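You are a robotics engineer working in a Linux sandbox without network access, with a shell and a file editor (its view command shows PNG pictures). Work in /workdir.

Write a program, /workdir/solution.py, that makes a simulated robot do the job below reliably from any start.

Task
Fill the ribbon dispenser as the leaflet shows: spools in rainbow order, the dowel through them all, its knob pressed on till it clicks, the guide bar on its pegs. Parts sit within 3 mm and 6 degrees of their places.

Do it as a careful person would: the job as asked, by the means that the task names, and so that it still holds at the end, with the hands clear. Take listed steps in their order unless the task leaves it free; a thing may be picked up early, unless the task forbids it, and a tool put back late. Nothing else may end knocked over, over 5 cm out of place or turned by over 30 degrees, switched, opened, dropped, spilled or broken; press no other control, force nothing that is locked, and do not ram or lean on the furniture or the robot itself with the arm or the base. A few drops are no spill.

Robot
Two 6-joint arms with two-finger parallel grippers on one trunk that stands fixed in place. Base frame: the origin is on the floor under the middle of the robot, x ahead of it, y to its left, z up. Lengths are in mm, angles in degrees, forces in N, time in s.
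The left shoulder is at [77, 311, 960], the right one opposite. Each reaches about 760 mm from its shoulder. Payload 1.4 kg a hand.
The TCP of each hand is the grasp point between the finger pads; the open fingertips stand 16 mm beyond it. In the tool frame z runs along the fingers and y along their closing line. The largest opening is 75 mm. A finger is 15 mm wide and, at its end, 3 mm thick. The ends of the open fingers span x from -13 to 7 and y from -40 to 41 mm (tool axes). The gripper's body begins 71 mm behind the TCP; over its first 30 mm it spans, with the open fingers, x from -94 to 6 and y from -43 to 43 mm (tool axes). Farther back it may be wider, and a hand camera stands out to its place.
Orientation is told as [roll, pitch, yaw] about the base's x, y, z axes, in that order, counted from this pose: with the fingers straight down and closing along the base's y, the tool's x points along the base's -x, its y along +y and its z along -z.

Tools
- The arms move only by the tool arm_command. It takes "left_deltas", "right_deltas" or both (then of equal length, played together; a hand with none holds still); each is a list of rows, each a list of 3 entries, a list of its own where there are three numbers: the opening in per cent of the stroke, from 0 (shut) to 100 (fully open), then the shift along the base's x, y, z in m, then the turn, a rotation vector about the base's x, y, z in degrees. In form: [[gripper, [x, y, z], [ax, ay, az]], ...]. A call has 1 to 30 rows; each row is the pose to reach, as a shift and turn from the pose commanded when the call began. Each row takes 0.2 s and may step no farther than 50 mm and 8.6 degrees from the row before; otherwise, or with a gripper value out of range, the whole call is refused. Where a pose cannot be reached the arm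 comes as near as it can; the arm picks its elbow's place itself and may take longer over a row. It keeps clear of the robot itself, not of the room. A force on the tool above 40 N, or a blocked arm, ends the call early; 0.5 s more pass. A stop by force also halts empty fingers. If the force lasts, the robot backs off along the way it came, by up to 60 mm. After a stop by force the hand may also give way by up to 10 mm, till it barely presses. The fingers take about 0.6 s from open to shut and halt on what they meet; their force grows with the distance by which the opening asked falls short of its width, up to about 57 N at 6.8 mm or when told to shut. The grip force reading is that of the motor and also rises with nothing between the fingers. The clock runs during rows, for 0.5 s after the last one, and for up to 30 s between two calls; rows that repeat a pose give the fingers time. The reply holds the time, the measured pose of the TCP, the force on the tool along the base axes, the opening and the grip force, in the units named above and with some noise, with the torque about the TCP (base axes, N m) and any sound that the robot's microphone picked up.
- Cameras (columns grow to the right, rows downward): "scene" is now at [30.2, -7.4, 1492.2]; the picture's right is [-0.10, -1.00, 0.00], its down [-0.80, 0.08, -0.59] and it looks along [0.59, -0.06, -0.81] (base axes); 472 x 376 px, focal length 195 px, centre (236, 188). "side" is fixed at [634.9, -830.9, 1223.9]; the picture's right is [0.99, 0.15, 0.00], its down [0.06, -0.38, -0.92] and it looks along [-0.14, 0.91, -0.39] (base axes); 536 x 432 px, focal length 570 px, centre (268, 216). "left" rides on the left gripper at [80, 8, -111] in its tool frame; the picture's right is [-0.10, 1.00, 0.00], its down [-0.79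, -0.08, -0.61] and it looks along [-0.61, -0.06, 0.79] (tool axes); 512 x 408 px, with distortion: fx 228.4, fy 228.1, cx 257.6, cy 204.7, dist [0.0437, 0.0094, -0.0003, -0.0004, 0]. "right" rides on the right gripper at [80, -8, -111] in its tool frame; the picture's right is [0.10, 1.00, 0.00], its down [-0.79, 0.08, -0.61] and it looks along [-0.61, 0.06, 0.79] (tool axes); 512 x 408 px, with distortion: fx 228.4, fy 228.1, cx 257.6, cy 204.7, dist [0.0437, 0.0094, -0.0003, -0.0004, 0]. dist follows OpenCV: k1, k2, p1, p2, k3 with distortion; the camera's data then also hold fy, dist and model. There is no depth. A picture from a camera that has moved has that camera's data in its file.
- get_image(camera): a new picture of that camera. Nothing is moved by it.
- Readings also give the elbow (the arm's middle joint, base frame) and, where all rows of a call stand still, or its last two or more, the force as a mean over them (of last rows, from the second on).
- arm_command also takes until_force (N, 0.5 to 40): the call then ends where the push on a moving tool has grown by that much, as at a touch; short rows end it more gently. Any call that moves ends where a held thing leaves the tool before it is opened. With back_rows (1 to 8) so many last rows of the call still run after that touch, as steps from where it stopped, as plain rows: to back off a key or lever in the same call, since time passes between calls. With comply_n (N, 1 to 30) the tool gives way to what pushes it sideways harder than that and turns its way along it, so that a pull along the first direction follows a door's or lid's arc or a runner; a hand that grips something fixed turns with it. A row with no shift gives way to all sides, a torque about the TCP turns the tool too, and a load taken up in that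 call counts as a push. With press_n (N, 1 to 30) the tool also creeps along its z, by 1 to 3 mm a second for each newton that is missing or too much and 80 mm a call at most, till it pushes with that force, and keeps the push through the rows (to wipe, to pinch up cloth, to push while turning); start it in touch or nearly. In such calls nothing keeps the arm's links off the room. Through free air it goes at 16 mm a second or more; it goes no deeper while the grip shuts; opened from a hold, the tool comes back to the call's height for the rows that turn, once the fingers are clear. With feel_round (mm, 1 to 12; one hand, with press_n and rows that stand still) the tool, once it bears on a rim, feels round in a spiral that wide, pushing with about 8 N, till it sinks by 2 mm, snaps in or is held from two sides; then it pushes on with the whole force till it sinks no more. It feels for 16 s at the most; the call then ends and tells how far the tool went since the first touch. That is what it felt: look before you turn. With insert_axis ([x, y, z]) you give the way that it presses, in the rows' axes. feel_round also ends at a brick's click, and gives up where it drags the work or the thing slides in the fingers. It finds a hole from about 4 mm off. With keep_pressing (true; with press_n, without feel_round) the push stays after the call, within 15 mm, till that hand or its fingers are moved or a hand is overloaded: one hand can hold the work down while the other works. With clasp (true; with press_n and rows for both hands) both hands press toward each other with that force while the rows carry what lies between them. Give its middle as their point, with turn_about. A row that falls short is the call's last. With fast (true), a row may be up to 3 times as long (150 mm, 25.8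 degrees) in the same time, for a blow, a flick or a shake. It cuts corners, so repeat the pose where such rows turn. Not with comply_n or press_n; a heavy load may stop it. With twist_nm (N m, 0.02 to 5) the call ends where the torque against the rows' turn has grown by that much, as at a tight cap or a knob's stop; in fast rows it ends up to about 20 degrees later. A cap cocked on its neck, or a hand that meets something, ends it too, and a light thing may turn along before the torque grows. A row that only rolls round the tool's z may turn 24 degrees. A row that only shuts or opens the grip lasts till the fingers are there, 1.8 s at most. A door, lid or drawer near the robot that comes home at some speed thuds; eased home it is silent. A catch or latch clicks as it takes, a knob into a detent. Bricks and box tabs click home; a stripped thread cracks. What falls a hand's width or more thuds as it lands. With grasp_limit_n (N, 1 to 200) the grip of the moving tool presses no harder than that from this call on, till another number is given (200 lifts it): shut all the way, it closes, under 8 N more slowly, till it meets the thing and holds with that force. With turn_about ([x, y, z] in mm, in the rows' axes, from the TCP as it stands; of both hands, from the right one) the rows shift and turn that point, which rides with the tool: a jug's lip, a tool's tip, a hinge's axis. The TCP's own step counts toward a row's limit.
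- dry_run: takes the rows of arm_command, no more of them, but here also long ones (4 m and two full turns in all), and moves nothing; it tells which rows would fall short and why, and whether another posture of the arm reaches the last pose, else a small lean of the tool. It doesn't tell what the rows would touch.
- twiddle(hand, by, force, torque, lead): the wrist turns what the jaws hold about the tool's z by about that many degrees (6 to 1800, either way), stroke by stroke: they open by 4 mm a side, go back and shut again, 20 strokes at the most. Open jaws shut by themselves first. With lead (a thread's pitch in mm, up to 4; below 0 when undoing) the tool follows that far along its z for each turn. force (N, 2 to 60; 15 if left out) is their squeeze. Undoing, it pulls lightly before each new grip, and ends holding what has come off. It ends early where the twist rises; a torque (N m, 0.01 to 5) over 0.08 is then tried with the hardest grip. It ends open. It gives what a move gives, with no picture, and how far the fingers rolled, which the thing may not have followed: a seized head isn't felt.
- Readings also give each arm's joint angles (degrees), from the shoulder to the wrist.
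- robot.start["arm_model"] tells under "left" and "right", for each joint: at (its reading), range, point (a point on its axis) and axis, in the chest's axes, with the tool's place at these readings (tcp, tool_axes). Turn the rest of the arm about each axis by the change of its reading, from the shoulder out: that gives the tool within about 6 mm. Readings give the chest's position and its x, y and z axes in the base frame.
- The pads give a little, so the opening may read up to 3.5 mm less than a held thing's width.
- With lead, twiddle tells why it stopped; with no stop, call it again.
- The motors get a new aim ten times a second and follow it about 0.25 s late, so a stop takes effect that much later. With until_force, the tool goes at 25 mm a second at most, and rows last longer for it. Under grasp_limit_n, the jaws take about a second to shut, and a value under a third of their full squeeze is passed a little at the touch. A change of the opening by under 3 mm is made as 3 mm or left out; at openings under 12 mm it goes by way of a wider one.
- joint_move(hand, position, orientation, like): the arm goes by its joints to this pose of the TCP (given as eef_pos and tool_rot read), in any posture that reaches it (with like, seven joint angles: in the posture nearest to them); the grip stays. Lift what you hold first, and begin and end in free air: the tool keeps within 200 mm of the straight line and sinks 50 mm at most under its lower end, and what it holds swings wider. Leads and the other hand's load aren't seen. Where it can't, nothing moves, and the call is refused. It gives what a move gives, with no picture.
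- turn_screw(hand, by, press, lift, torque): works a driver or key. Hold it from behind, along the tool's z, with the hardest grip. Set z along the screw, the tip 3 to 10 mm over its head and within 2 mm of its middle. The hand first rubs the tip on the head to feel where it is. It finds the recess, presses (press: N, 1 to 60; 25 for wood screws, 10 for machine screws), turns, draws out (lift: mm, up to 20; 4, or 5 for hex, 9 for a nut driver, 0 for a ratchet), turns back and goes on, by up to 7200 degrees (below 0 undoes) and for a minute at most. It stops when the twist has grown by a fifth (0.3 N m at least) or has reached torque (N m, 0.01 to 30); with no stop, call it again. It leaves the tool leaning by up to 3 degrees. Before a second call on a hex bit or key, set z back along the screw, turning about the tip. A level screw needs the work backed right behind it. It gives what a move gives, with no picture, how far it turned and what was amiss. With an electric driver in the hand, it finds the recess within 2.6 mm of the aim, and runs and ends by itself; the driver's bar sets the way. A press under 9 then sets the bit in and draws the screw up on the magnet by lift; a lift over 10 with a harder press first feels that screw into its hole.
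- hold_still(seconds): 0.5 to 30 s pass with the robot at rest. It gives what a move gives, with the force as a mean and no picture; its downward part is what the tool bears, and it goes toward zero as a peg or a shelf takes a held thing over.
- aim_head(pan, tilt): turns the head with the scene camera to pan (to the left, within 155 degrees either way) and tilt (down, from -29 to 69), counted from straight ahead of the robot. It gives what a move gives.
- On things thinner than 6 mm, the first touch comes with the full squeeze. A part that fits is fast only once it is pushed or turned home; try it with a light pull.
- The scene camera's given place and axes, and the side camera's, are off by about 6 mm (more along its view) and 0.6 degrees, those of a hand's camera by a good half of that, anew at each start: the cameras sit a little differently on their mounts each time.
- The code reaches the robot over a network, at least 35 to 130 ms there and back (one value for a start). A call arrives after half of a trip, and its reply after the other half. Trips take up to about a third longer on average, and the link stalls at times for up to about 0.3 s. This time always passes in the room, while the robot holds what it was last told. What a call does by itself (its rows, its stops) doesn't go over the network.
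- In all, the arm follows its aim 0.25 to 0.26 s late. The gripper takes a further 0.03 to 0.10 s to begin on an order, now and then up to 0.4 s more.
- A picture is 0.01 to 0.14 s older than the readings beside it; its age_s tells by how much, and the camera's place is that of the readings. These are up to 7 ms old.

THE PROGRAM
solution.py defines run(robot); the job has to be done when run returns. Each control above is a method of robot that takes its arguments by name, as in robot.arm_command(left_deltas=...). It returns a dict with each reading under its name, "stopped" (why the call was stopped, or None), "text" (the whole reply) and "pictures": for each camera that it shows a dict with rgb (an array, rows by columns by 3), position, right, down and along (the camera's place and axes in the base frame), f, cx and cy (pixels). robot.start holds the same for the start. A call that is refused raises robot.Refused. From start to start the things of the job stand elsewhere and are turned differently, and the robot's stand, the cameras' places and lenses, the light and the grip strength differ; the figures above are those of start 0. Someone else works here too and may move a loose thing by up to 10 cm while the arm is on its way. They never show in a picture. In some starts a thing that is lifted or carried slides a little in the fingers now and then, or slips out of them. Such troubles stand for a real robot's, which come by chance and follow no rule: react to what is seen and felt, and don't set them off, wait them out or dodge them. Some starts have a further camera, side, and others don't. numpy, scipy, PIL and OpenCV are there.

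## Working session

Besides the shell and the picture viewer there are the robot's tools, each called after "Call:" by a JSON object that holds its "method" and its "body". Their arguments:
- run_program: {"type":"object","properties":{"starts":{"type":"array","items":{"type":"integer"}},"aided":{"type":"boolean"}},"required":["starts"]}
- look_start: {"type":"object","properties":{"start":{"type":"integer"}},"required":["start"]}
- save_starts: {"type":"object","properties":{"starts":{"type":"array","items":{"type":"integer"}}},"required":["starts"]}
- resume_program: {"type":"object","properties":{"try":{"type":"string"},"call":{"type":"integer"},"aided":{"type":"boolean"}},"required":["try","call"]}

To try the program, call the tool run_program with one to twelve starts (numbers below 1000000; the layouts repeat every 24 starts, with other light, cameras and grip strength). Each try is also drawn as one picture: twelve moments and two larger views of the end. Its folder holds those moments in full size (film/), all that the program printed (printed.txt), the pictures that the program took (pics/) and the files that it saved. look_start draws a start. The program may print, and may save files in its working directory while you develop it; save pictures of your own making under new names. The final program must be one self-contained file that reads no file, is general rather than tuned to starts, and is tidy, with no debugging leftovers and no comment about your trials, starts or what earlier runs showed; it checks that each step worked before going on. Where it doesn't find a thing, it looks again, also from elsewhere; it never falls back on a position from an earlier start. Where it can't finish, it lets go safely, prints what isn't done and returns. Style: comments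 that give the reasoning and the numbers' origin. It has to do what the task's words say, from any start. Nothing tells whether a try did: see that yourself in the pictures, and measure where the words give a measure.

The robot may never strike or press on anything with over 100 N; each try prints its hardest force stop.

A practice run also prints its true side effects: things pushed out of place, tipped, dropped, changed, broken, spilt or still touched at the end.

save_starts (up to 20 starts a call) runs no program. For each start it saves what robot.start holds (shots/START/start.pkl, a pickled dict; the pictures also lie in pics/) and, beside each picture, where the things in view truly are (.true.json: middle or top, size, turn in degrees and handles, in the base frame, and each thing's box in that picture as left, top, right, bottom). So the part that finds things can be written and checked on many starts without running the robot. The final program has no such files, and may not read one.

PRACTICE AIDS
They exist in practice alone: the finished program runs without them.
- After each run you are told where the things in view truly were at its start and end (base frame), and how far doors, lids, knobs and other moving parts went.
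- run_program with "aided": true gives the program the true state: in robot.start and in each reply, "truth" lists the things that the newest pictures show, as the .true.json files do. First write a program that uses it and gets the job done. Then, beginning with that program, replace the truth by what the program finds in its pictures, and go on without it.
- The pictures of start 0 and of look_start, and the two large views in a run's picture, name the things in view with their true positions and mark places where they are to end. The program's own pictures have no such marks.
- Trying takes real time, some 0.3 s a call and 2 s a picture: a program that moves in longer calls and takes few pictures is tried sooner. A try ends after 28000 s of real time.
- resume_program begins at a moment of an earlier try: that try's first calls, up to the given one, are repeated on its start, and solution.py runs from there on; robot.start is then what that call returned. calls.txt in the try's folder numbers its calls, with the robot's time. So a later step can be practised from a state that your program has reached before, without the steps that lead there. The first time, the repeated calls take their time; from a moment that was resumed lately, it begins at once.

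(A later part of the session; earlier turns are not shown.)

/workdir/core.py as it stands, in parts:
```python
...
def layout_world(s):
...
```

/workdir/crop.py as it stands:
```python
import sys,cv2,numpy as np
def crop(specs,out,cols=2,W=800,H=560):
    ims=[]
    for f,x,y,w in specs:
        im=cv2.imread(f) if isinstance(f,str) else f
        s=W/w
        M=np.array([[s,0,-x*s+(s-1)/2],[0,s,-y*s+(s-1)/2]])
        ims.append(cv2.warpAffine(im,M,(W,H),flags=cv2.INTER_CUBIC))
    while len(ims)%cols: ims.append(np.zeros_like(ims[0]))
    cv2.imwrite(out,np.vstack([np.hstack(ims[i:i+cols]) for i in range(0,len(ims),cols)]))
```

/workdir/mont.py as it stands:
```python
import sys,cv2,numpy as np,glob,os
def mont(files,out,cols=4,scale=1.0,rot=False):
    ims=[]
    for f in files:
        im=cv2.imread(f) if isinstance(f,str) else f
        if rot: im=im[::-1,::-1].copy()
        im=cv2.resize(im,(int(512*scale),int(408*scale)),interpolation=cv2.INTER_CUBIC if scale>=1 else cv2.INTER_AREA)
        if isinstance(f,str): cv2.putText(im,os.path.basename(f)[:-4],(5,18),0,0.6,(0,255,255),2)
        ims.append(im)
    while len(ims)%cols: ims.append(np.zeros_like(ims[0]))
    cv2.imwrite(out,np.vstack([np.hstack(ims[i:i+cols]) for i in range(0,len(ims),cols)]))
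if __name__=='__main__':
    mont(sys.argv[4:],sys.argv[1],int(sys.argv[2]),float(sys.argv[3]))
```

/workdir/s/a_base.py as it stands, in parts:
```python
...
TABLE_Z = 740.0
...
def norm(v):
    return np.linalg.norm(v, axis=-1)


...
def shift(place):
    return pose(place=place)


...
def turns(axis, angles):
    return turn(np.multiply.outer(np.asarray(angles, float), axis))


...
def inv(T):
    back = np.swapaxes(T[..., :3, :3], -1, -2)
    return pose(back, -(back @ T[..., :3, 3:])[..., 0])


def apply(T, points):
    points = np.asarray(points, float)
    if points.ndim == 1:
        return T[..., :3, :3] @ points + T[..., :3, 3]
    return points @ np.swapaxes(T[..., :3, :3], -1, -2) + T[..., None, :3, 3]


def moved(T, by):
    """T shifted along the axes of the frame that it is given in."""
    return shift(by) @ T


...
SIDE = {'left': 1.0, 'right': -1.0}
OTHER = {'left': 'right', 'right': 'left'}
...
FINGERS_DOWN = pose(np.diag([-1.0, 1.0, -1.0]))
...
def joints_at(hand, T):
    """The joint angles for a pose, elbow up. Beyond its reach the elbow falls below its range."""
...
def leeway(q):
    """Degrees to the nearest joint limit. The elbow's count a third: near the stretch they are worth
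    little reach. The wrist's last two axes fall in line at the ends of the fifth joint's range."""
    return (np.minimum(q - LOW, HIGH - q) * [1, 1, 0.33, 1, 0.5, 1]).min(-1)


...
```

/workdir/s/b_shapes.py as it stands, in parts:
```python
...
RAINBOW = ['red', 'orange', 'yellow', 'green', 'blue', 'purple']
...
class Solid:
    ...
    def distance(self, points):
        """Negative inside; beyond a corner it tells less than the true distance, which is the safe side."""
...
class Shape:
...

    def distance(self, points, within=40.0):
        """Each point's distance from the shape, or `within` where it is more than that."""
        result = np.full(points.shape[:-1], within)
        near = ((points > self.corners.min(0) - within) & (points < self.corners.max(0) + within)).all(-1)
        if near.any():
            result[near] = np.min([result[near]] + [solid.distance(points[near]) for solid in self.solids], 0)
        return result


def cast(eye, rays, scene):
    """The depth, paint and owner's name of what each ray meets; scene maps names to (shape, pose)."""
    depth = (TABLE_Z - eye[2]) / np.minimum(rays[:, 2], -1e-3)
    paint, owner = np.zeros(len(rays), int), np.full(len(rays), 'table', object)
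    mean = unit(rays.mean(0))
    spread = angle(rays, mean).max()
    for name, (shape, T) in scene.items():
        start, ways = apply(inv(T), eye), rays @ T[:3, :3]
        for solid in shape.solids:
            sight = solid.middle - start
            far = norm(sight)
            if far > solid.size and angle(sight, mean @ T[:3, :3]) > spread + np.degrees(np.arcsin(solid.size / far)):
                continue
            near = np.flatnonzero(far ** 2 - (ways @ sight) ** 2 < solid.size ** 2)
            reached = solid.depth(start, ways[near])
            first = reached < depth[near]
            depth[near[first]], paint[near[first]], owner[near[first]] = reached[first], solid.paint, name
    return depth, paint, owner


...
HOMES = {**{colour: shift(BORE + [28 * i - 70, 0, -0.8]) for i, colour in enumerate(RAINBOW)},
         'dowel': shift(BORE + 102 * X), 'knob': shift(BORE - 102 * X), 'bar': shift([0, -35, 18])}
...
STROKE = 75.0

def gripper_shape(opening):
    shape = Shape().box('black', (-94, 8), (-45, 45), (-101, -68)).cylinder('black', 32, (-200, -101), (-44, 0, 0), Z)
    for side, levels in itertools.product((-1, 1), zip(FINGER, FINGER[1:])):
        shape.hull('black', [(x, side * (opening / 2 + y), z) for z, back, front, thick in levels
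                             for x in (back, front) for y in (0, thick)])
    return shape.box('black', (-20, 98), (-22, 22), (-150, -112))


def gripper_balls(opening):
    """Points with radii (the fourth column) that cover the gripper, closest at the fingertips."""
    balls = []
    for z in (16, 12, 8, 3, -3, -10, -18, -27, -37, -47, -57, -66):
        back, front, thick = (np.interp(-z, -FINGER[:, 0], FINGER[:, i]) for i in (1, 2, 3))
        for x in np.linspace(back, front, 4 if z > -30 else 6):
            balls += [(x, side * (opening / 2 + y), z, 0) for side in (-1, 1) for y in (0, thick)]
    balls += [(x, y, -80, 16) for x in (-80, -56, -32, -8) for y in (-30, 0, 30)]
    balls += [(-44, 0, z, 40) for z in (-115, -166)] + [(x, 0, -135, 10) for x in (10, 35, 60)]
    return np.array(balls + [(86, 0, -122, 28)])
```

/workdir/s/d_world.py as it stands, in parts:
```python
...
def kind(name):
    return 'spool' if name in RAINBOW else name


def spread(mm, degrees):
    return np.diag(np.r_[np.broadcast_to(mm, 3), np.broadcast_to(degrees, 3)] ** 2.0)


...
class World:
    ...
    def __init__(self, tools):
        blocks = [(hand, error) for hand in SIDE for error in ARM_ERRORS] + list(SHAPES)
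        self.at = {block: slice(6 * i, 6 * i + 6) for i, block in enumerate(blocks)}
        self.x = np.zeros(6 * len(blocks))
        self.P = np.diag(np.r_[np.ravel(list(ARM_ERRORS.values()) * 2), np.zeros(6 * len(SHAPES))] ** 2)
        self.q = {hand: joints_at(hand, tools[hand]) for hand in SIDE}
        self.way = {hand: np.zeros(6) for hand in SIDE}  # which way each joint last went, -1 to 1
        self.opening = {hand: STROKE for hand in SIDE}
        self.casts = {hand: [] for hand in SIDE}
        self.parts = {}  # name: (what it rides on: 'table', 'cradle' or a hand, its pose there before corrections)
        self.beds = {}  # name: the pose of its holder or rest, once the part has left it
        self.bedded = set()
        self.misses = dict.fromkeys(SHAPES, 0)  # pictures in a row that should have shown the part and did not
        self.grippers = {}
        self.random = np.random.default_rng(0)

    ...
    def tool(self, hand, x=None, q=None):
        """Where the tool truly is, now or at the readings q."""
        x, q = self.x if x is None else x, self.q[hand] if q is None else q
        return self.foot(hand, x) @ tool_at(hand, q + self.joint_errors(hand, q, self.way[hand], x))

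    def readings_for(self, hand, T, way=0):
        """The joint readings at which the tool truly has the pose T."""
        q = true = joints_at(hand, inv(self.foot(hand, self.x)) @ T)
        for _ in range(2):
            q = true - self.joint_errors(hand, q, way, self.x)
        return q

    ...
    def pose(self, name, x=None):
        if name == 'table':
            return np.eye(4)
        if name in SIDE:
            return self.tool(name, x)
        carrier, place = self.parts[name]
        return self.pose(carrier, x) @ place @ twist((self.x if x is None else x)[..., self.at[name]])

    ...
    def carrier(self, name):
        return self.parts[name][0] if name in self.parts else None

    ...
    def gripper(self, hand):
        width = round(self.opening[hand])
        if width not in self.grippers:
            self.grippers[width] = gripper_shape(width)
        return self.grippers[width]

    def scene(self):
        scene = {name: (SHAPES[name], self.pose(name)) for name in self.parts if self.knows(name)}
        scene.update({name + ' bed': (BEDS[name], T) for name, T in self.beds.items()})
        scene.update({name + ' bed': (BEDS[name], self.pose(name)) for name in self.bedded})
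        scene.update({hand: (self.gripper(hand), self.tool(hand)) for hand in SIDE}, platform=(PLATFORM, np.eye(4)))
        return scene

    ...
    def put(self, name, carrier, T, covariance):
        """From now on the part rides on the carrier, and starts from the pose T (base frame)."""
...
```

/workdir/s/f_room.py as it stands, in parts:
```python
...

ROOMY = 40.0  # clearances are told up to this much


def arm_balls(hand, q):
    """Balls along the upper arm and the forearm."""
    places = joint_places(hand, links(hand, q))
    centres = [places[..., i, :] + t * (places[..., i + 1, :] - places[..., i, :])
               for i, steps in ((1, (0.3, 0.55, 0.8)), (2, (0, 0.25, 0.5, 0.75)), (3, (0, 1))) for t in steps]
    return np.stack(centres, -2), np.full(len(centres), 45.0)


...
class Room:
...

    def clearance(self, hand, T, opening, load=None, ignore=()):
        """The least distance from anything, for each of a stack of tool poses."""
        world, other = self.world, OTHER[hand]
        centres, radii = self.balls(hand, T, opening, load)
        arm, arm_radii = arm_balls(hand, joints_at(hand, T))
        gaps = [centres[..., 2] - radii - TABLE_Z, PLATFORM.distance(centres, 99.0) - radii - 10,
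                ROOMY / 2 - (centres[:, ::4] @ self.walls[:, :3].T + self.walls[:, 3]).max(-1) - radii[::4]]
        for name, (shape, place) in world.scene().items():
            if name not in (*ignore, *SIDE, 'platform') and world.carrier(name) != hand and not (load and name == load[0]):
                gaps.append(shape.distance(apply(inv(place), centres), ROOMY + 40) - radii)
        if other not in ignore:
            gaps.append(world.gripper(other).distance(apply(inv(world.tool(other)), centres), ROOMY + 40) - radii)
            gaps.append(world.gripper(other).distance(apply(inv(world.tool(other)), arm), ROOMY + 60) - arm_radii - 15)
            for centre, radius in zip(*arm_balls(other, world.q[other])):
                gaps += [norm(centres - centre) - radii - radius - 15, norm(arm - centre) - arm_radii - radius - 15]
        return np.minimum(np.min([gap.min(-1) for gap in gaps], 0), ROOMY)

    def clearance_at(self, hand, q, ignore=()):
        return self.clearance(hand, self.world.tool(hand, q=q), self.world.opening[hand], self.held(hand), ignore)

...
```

```bash
cd /workdir && kill -- -$(cat /tmp/bash_jobs.1000/35ee195ebea4/pid) 2>/dev/null; python3 - <<'E'
s=open('s/f_room.py').read()
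a=s.index("    def clearance(self"); b=s.index("    def clearance_at(")
s=s[:a]+'''    def clearance(self, hand, T, opening, load=None, ignore=(), enough=30.0):
        """The least distance from anything, for each of a stack of tool poses; told up to `enough`."""
        world, other = self.world, OTHER[hand]
        centres, radii = self.balls(hand, T, opening, load)
        outer = np.flatnonzero(radii + (np.arange(len(radii)) % 16 == 0))
        walls = -(centres[:, outer] @ self.walls[:, :3].T + self.walls[:, 3]).max(-1)
        gaps = [centres[..., 2] - radii - TABLE_Z, walls - radii[outer] + 20]
        low, high = (centres - radii[:, None]).min(1) - enough, (centres + radii[:, None]).max(1) + enough
        for name, (shape, place) in world.scene().items():
            corners = apply(place, shape.corners)
            near = ((low < corners.max(0)) & (high > corners.min(0))).all(1)
            if near.any() and name not in (hand, *ignore) and world.carrier(name) not in (hand, *ignore):
                gaps.append(np.full((len(T), 1), enough))
                gap = shape.distance(apply(inv(place), centres[near]), enough + radii) - radii
                gaps[-1][near, 0] = gap.min(1) - (5 if name == 'platform' else 0)
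        if other not in ignore:
            arm, thick = arm_balls(hand, joints_at(hand, T)), ARM_RADIUS + 10
            gaps.append(world.gripper(other).distance(apply(inv(world.tool(other)), arm), enough + thick) - thick)
            for centre in arm_balls(other, world.q[other]):
                gaps += [norm(centres[:, outer] - centre) - radii[outer] - thick, norm(arm - centre) - ARM_RADIUS - thick]
        return np.minimum(np.min([gap.min(-1) for gap in gaps], 0), enough)

'''+s[b:]
s=s.replace("ROOMY = 40.0  # clearances are told up to this much\n","ARM_RADIUS = 45.0\n")
s=s.replace("    return np.stack(centres, -2), np.full(len(centres), 45.0)\n","    return np.stack(centres, -2)\n")
open('s/f_room.py','w').write(s)
s=open('s/b_shapes.py').read()
a=s.index("    def distance(self, points, within=40.0)"); b=s.index("def cast(")
s=s[:a]+'''    def distance(self, points, within=40.0):
        """Each point's distance from the shape, or `within` where it is more than that."""
        result = np.zeros(points.shape[:-1]) + within
        low, high = self.corners.min(0), self.corners.max(0)
        near = (np.abs(points - (low + high) / 2) - (high - low) / 2).max(-1) < within
        if near.any():
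            points = points[near]
            result[near] = np.min([result[near]] + [solid.distance(points) for solid in self.solids], 0)
        return result


'''+s[b:]
s=s.replace("def gripper_balls(opening):","@functools.lru_cache(maxsize=100)\ndef gripper_balls(opening):")
s=s.replace("def gripper_shape(opening):","@functools.lru_cache(maxsize=100)\ndef gripper_shape(opening):")
s=s.replace("""    for z in (16, 12, 8, 3, -3, -10, -18, -27, -37, -47, -57, -66):""","""    for z in (16, 12, 8, 3, -3, -10, -20, -32, -46, -66):""")
s=s.replace("np.linspace(back, front, 4 if z > -30 else 6)","np.linspace(back, front, 3 if z > 5 else 4)")
open('s/b_shapes.py','w').write(s)
s=open('s/d_world.py').read()
s=s.replace("""        width = round(self.opening[hand])
        if width not in self.grippers:
            self.grippers[width] = gripper_shape(width)
        return self.grippers[width]
""","""        return gripper_shape(round(self.opening[hand]))
""").replace("        self.grippers = {}\n","")
open('s/d_world.py','w').write(s)
E
cat > s/g_grasps.py <<'E'
# --------------------------------------------------------------------------------------- grasps

def product(*stacks):
    """All products of one pose from each stack."""
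    return functools.reduce(lambda a, b: (a[:, None] @ b).reshape(-1, 4, 4), (np.reshape(stack, (-1, 4, 4)) for stack in stacks))


class Grasps:
    """Ways to hold a part that is so wide between the pads: tool poses in its frame, each with a cost."""

    def __init__(self, width, poses, costs):
        self.width, self.poses, self.costs = width, poses, costs


def pinches(width, places, leans, pads, cost=0.0):
    """Closing along y on these places, leaning toward x, with these spots (x, z) of the pads.
    A grip near the fingertips costs, as it leaves less room for a slip."""
    poses = product(shift(places), turns(Y, leans), FLIPS, FINGERS_DOWN, shift([(-x, 0, -z) for x, z in pads]))
    return Grasps(width, poses, cost + np.resize([0.06 * max(z - 7, 0) for _, z in pads], len(poses)))


FLIPS, SPINS = turns(Z, [0, 180]), turns(X, np.arange(0, 360, 7.5))
# The turns that leave a part's look and fit unchanged, in its own frame.
SYMMETRY = {'spool': product(SPINS, FLIPS), 'dowel': SPINS, 'knob': SPINS, 'bar': FLIPS}
# A spool is taken across its diameter and near the fingertips, where they are narrower than it is.
GRASPS = {'spool': [pinches(54, [(0, 0, 0)], range(0, 61, 10), [(-2, 7), (-5, 7), (-2, 10), (-5, 10)])],
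          'dowel': [pinches(22, [(2, 0, 0)], range(-60, 61, 10), [(-3, 7), (-3, 10)]),
                    pinches(9, [(x, 0, 0) for x in (-62, -85, -110)], range(-45, 46, 15), [(-3, 8), (-3, 11)], 0.5)],
          'knob': [pinches(22, [(-3, 0, 0)], range(-90, -29, 5), [(-3, 8)])],
          'bar': [pinches(16, [(x, 0, 3) for x in (0, 20, 40)], range(-50, 51, 5), [(-3, 9)])]}


class Planner:
    """Rates ways to take and to set down a part. A rating of 1 is at ease, and 0 only just possible."""

    def __init__(self, room):
        self.room, self.world = room, room.world

    def rate(self, hand, T, stages, ignore):
        """T holds the candidates. A stage is a shift in the base frame, a way back along the fingers,
        the opening, and what may be touched."""
        shape, T = T.shape[:-2], T.reshape(-1, 4, 4)
        left = np.flatnonzero((T[:, 2, 2] < 0.3) & (leeway(joints_at(hand, T)) > -8))
        rating, before = np.zeros(len(T)), None
        rating[left] = 1
        for by, back, opening, touched in stages:
            if not len(left):
                break
            poses = moved(T[left], by) @ shift(-back * Z)
            q = self.world.readings_for(hand, poses)
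            rating[left] = np.minimum(rating[left], (leeway(q) - 2) / 10)
            poses, left = poses[rating[left] > 0], left[rating[left] > 0]
            if len(left):
                gap = self.room.clearance(hand, poses, min(opening, STROKE), None, (*touched, *ignore), 6.0)
                rating[left] = np.minimum(rating[left], (gap - 0.8) / 5)
                left = left[rating[left] > 0]
        # Of about equally easy poses, the one nearest to upright is best.
        return np.where(rating > 0, np.sqrt(np.abs(rating)) + 0.3 * (-1 - T[:, 2, 2]), -np.inf).reshape(shape)

    def takings(self, hand, name, grasps, ignore=()):
        """For each grasp its best rating, and the tool's pose in the part's frame for that."""
        turned, width = SYMMETRY[kind(name)] @ grasps.poses[:, None], grasps.width
        stages = [(0 * Z, 0, width + 6, []), (0 * Z, 0, width, [name]), (0 * Z, 20, width + 6, []), (0 * Z, 50, width + 6, []),
                  (15 * Z, 0, width, [name]), (45 * Z, 0, width, [name])]
        ratings = self.rate(hand, self.world.pose(name) @ turned, stages, ignore)
        return ratings.max(1), turned[np.arange(len(turned)), ratings.argmax(1)]

    def settings(self, hand, name, grasps, ignore=()):
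        """For each grasp its best rating, and for that the part's pose in the cradle's frame when it is let go."""
        cradle, width = self.world.pose('cradle'), grasps.width
        seats, costs = HOMES[name] @ SYMMETRY[kind(name)], 0
        if name in RAINBOW:  # where the lower finger would meet the cradle, a spool may be let go a little early
            seats, costs = product(shift(np.outer([1, 5, 9], Z)), seats), np.repeat([0, 0.15, 0.3], len(seats))
        T = cradle @ seats @ grasps.poses[:, None]
        coming = {'dowel': [(225, 0, 40), (225, 0, 0)], 'knob': [(-45, 0, 0), (-20, 0, 0)]}.get(name, [(0, 0, 20), (0, 0, 60)])
        stages = [(0 * Z, back, width + 5, [name]) for back in (0, 20, 45)] + [(0 * Z, 0, width, [name])]
        stages += [(cradle[:3, :3] @ by, 0, width, [name]) for by in coming]
        if name == 'dowel':
            short = self.shortfall(grasps)
            T, costs = moved(T, (short[:, None] * cradle[:3, 0])[:, None]), 0.01 * np.minimum(short, 20)[:, None]
            stages[-2:] = [(cradle[:3, :3] @ by, 0, width, [name]) for by in ((225 - short.min(), 0, 40), (225 - short.min(), 0, 0))]
        ratings = self.rate(hand, T, stages, ignore) - costs
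        return ratings.max(1), seats[ratings.argmax(1)]

    @staticmethod
    def shortfall(grasps):
        """How far from home the dowel is when the fingers that hold it come within 4 mm of the end plate."""
        balls = gripper_balls(grasps.width)
        points = apply(grasps.poses, balls[:, :3])
        ahead = np.where(norm(points[..., 1:]) - balls[:, 3] < 34, balls[:, 3] - points[..., 0], -np.inf)
        return np.maximum(0, ahead.max(1) - 10 + 4)


E
cat > t3.py <<'E'
from core import *
names=sys.argv[2].split(',') if len(sys.argv)>2 else RAINBOW+['dowel','knob','bar']
for s in range(int(sys.argv[1]),24,2):
    w,room=layout_world(s); pl=Planner(room); out=[]; t0=time.time()
    for n in RAINBOW+['dowel','knob','bar']:
        o=[]
        for h in SIDE:
          for k,G in enumerate(GRASPS[kind(n)] if n in names else []):
            ig=(OTHER[h],)
            t=pl.takings(h,n,G,ig)[0]; p=pl.settings(h,n,G,ig)[0]
            b=np.minimum(t,p)-G.costs
            o.append((b.max(),h[0]+'  s'[2*k],t.max(),p.max(),b))
        if o:
            best=max(o,key=lambda a:a[0])
            if best[0]>-5: out.append('%s:%s%.1f'%(n[:3],best[1].strip(),best[0]))
            else: out.append(('%s:NO(t%s p%s)'%(n[:3],'/'.join('%.1f'%a[2] for a in o),'/'.join('%.1f'%a[3] for a in o))).replace('-inf','-'))
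        w.put(n,'cradle',w.pose('cradle')@HOMES[n],spread(1,1))
    print(s,*out,'%.0fs'%(time.time()-t0),flush=True)
E
export OMP_NUM_THREADS=1; (timeout 500 python3 t3.py 0 >/tmp/a & timeout 500 python3 t3.py 1 > /tmp/b; wait); cat /tmp/a /tmp/b | sort -n
```

```text
0 red:r-0.1 ora:l0.6 yel:l0.6 gre:r0.6 blu:l0.5 pur:r0.3 dow:r0.5 kno:l0.5 bar:l0.5 30s
1 red:l0.6 ora:l0.7 yel:l0.7 gre:l0.7 blu:l0.7 pur:l0.2 dow:r0.5 kno:l0.5 bar:l0.5 32s
2 red:l0.3 ora:l0.7 yel:NO(t-/- p1.0/-) gre:l0.7 blu:l0.6 pur:l0.4 dow:l0.5 kno:l0.0 bar:l0.5 22s
3 red:r0.2 ora:l0.7 yel:l0.7 gre:l0.4 blu:l0.6 pur:r0.1 dow:r0.4 kno:l0.5 bar:l0.5 29s
4 red:l-0.3 ora:l0.7 yel:l0.6 gre:l0.6 blu:l0.7 pur:NO(t0.6/- p0.5/-) dow:ls-0.0 kno:l0.6 bar:l0.5 21s
5 red:r-0.0 ora:l0.7 yel:l0.7 gre:l0.6 blu:l0.7 pur:r0.0 dow:r0.6 kno:l0.5 bar:l0.5 30s
6 red:l-0.1 ora:l0.7 yel:l0.7 gre:l0.7 blu:l0.7 pur:l0.1 dow:ls-0.0 kno:l0.1 bar:l0.5 18s
7 red:l0.3 ora:l0.6 yel:l0.7 gre:l0.7 blu:l0.7 pur:l0.2 dow:ls-0.0 kno:l0.6 bar:l0.5 30s
8 red:r-0.0 ora:l0.6 yel:l0.5 gre:r0.5 blu:l0.5 pur:r0.1 dow:r0.3 kno:NO(t0.7/0.6 p0.7/-) bar:l0.3 32s
9 red:r-0.0 ora:l0.7 yel:l0.6 gre:l0.3 blu:l0.5 pur:r-0.0 dow:r0.0 kno:l0.5 bar:l0.4 25s
10 red:r0.3 ora:l0.6 yel:l0.6 gre:r0.3 blu:l0.5 pur:r0.1 dow:r0.2 kno:l0.5 bar:l0.3 27s
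11 red:l0.2 ora:l0.7 yel:l0.7 gre:r0.5 blu:l0.7 pur:r-0.0 dow:r0.3 kno:l0.6 bar:l0.5 31s
12 red:r0.3 ora:l0.7 yel:l0.7 gre:r0.6 blu:l0.7 pur:r0.3 dow:r0.7 kno:l0.5 bar:l0.4 32s
13 red:r0.1 ora:l0.7 yel:l0.6 gre:r0.6 blu:l0.5 pur:r0.3 dow:r0.4 kno:l0.6 bar:l0.3 29s
14 red:r0.3 ora:l0.7 yel:l0.7 gre:l0.6 blu:l0.6 pur:r0.1 dow:r0.5 kno:l0.4 bar:l0.5 33s
15 red:r-0.0 ora:l0.7 yel:l0.7 gre:l0.4 blu:l0.6 pur:r-0.0 dow:r0.2 kno:l0.1 bar:l0.5 23s
16 red:l0.7 ora:l0.7 yel:l0.7 gre:l0.7 blu:l0.7 pur:l0.4 dow:ls-0.0 kno:l0.1 bar:l0.5 21s
17 red:l0.3 ora:l0.7 yel:l0.7 gre:l0.7 blu:l0.7 pur:l0.4 dow:ls-0.0 kno:l0.1 bar:l0.5 21s
18 red:l0.3 ora:l0.7 yel:l0.7 gre:l0.7 blu:l0.7 pur:l0.4 dow:l0.2 kno:l0.5 bar:l0.4 22s
19 red:l0.4 ora:l0.7 yel:l0.7 gre:l0.6 blu:l0.7 pur:r-0.0 dow:r0.4 kno:l0.5 bar:l0.5 36s
20 red:r0.6 ora:l0.7 yel:l0.7 gre:r0.6 blu:l0.7 pur:r0.3 dow:r0.6 kno:l0.5 bar:l0.5 36s
21 red:r-0.0 ora:l0.7 yel:l0.7 gre:r0.5 blu:l0.6 pur:r0.1 dow:r0.5 kno:l0.5 bar:l0.5 34s
22 red:r-0.0 ora:l0.7 yel:l0.7 gre:r0.6 blu:l0.7 pur:r0.3 dow:r0.5 kno:l0.6 bar:l0.5 38s
23 red:l0.3 ora:l0.7 yel:l0.6 gre:l0.7 blu:l0.7 pur:l0.4 dow:ls-0.2 kno:l0.6 bar:l0.5 32s
```

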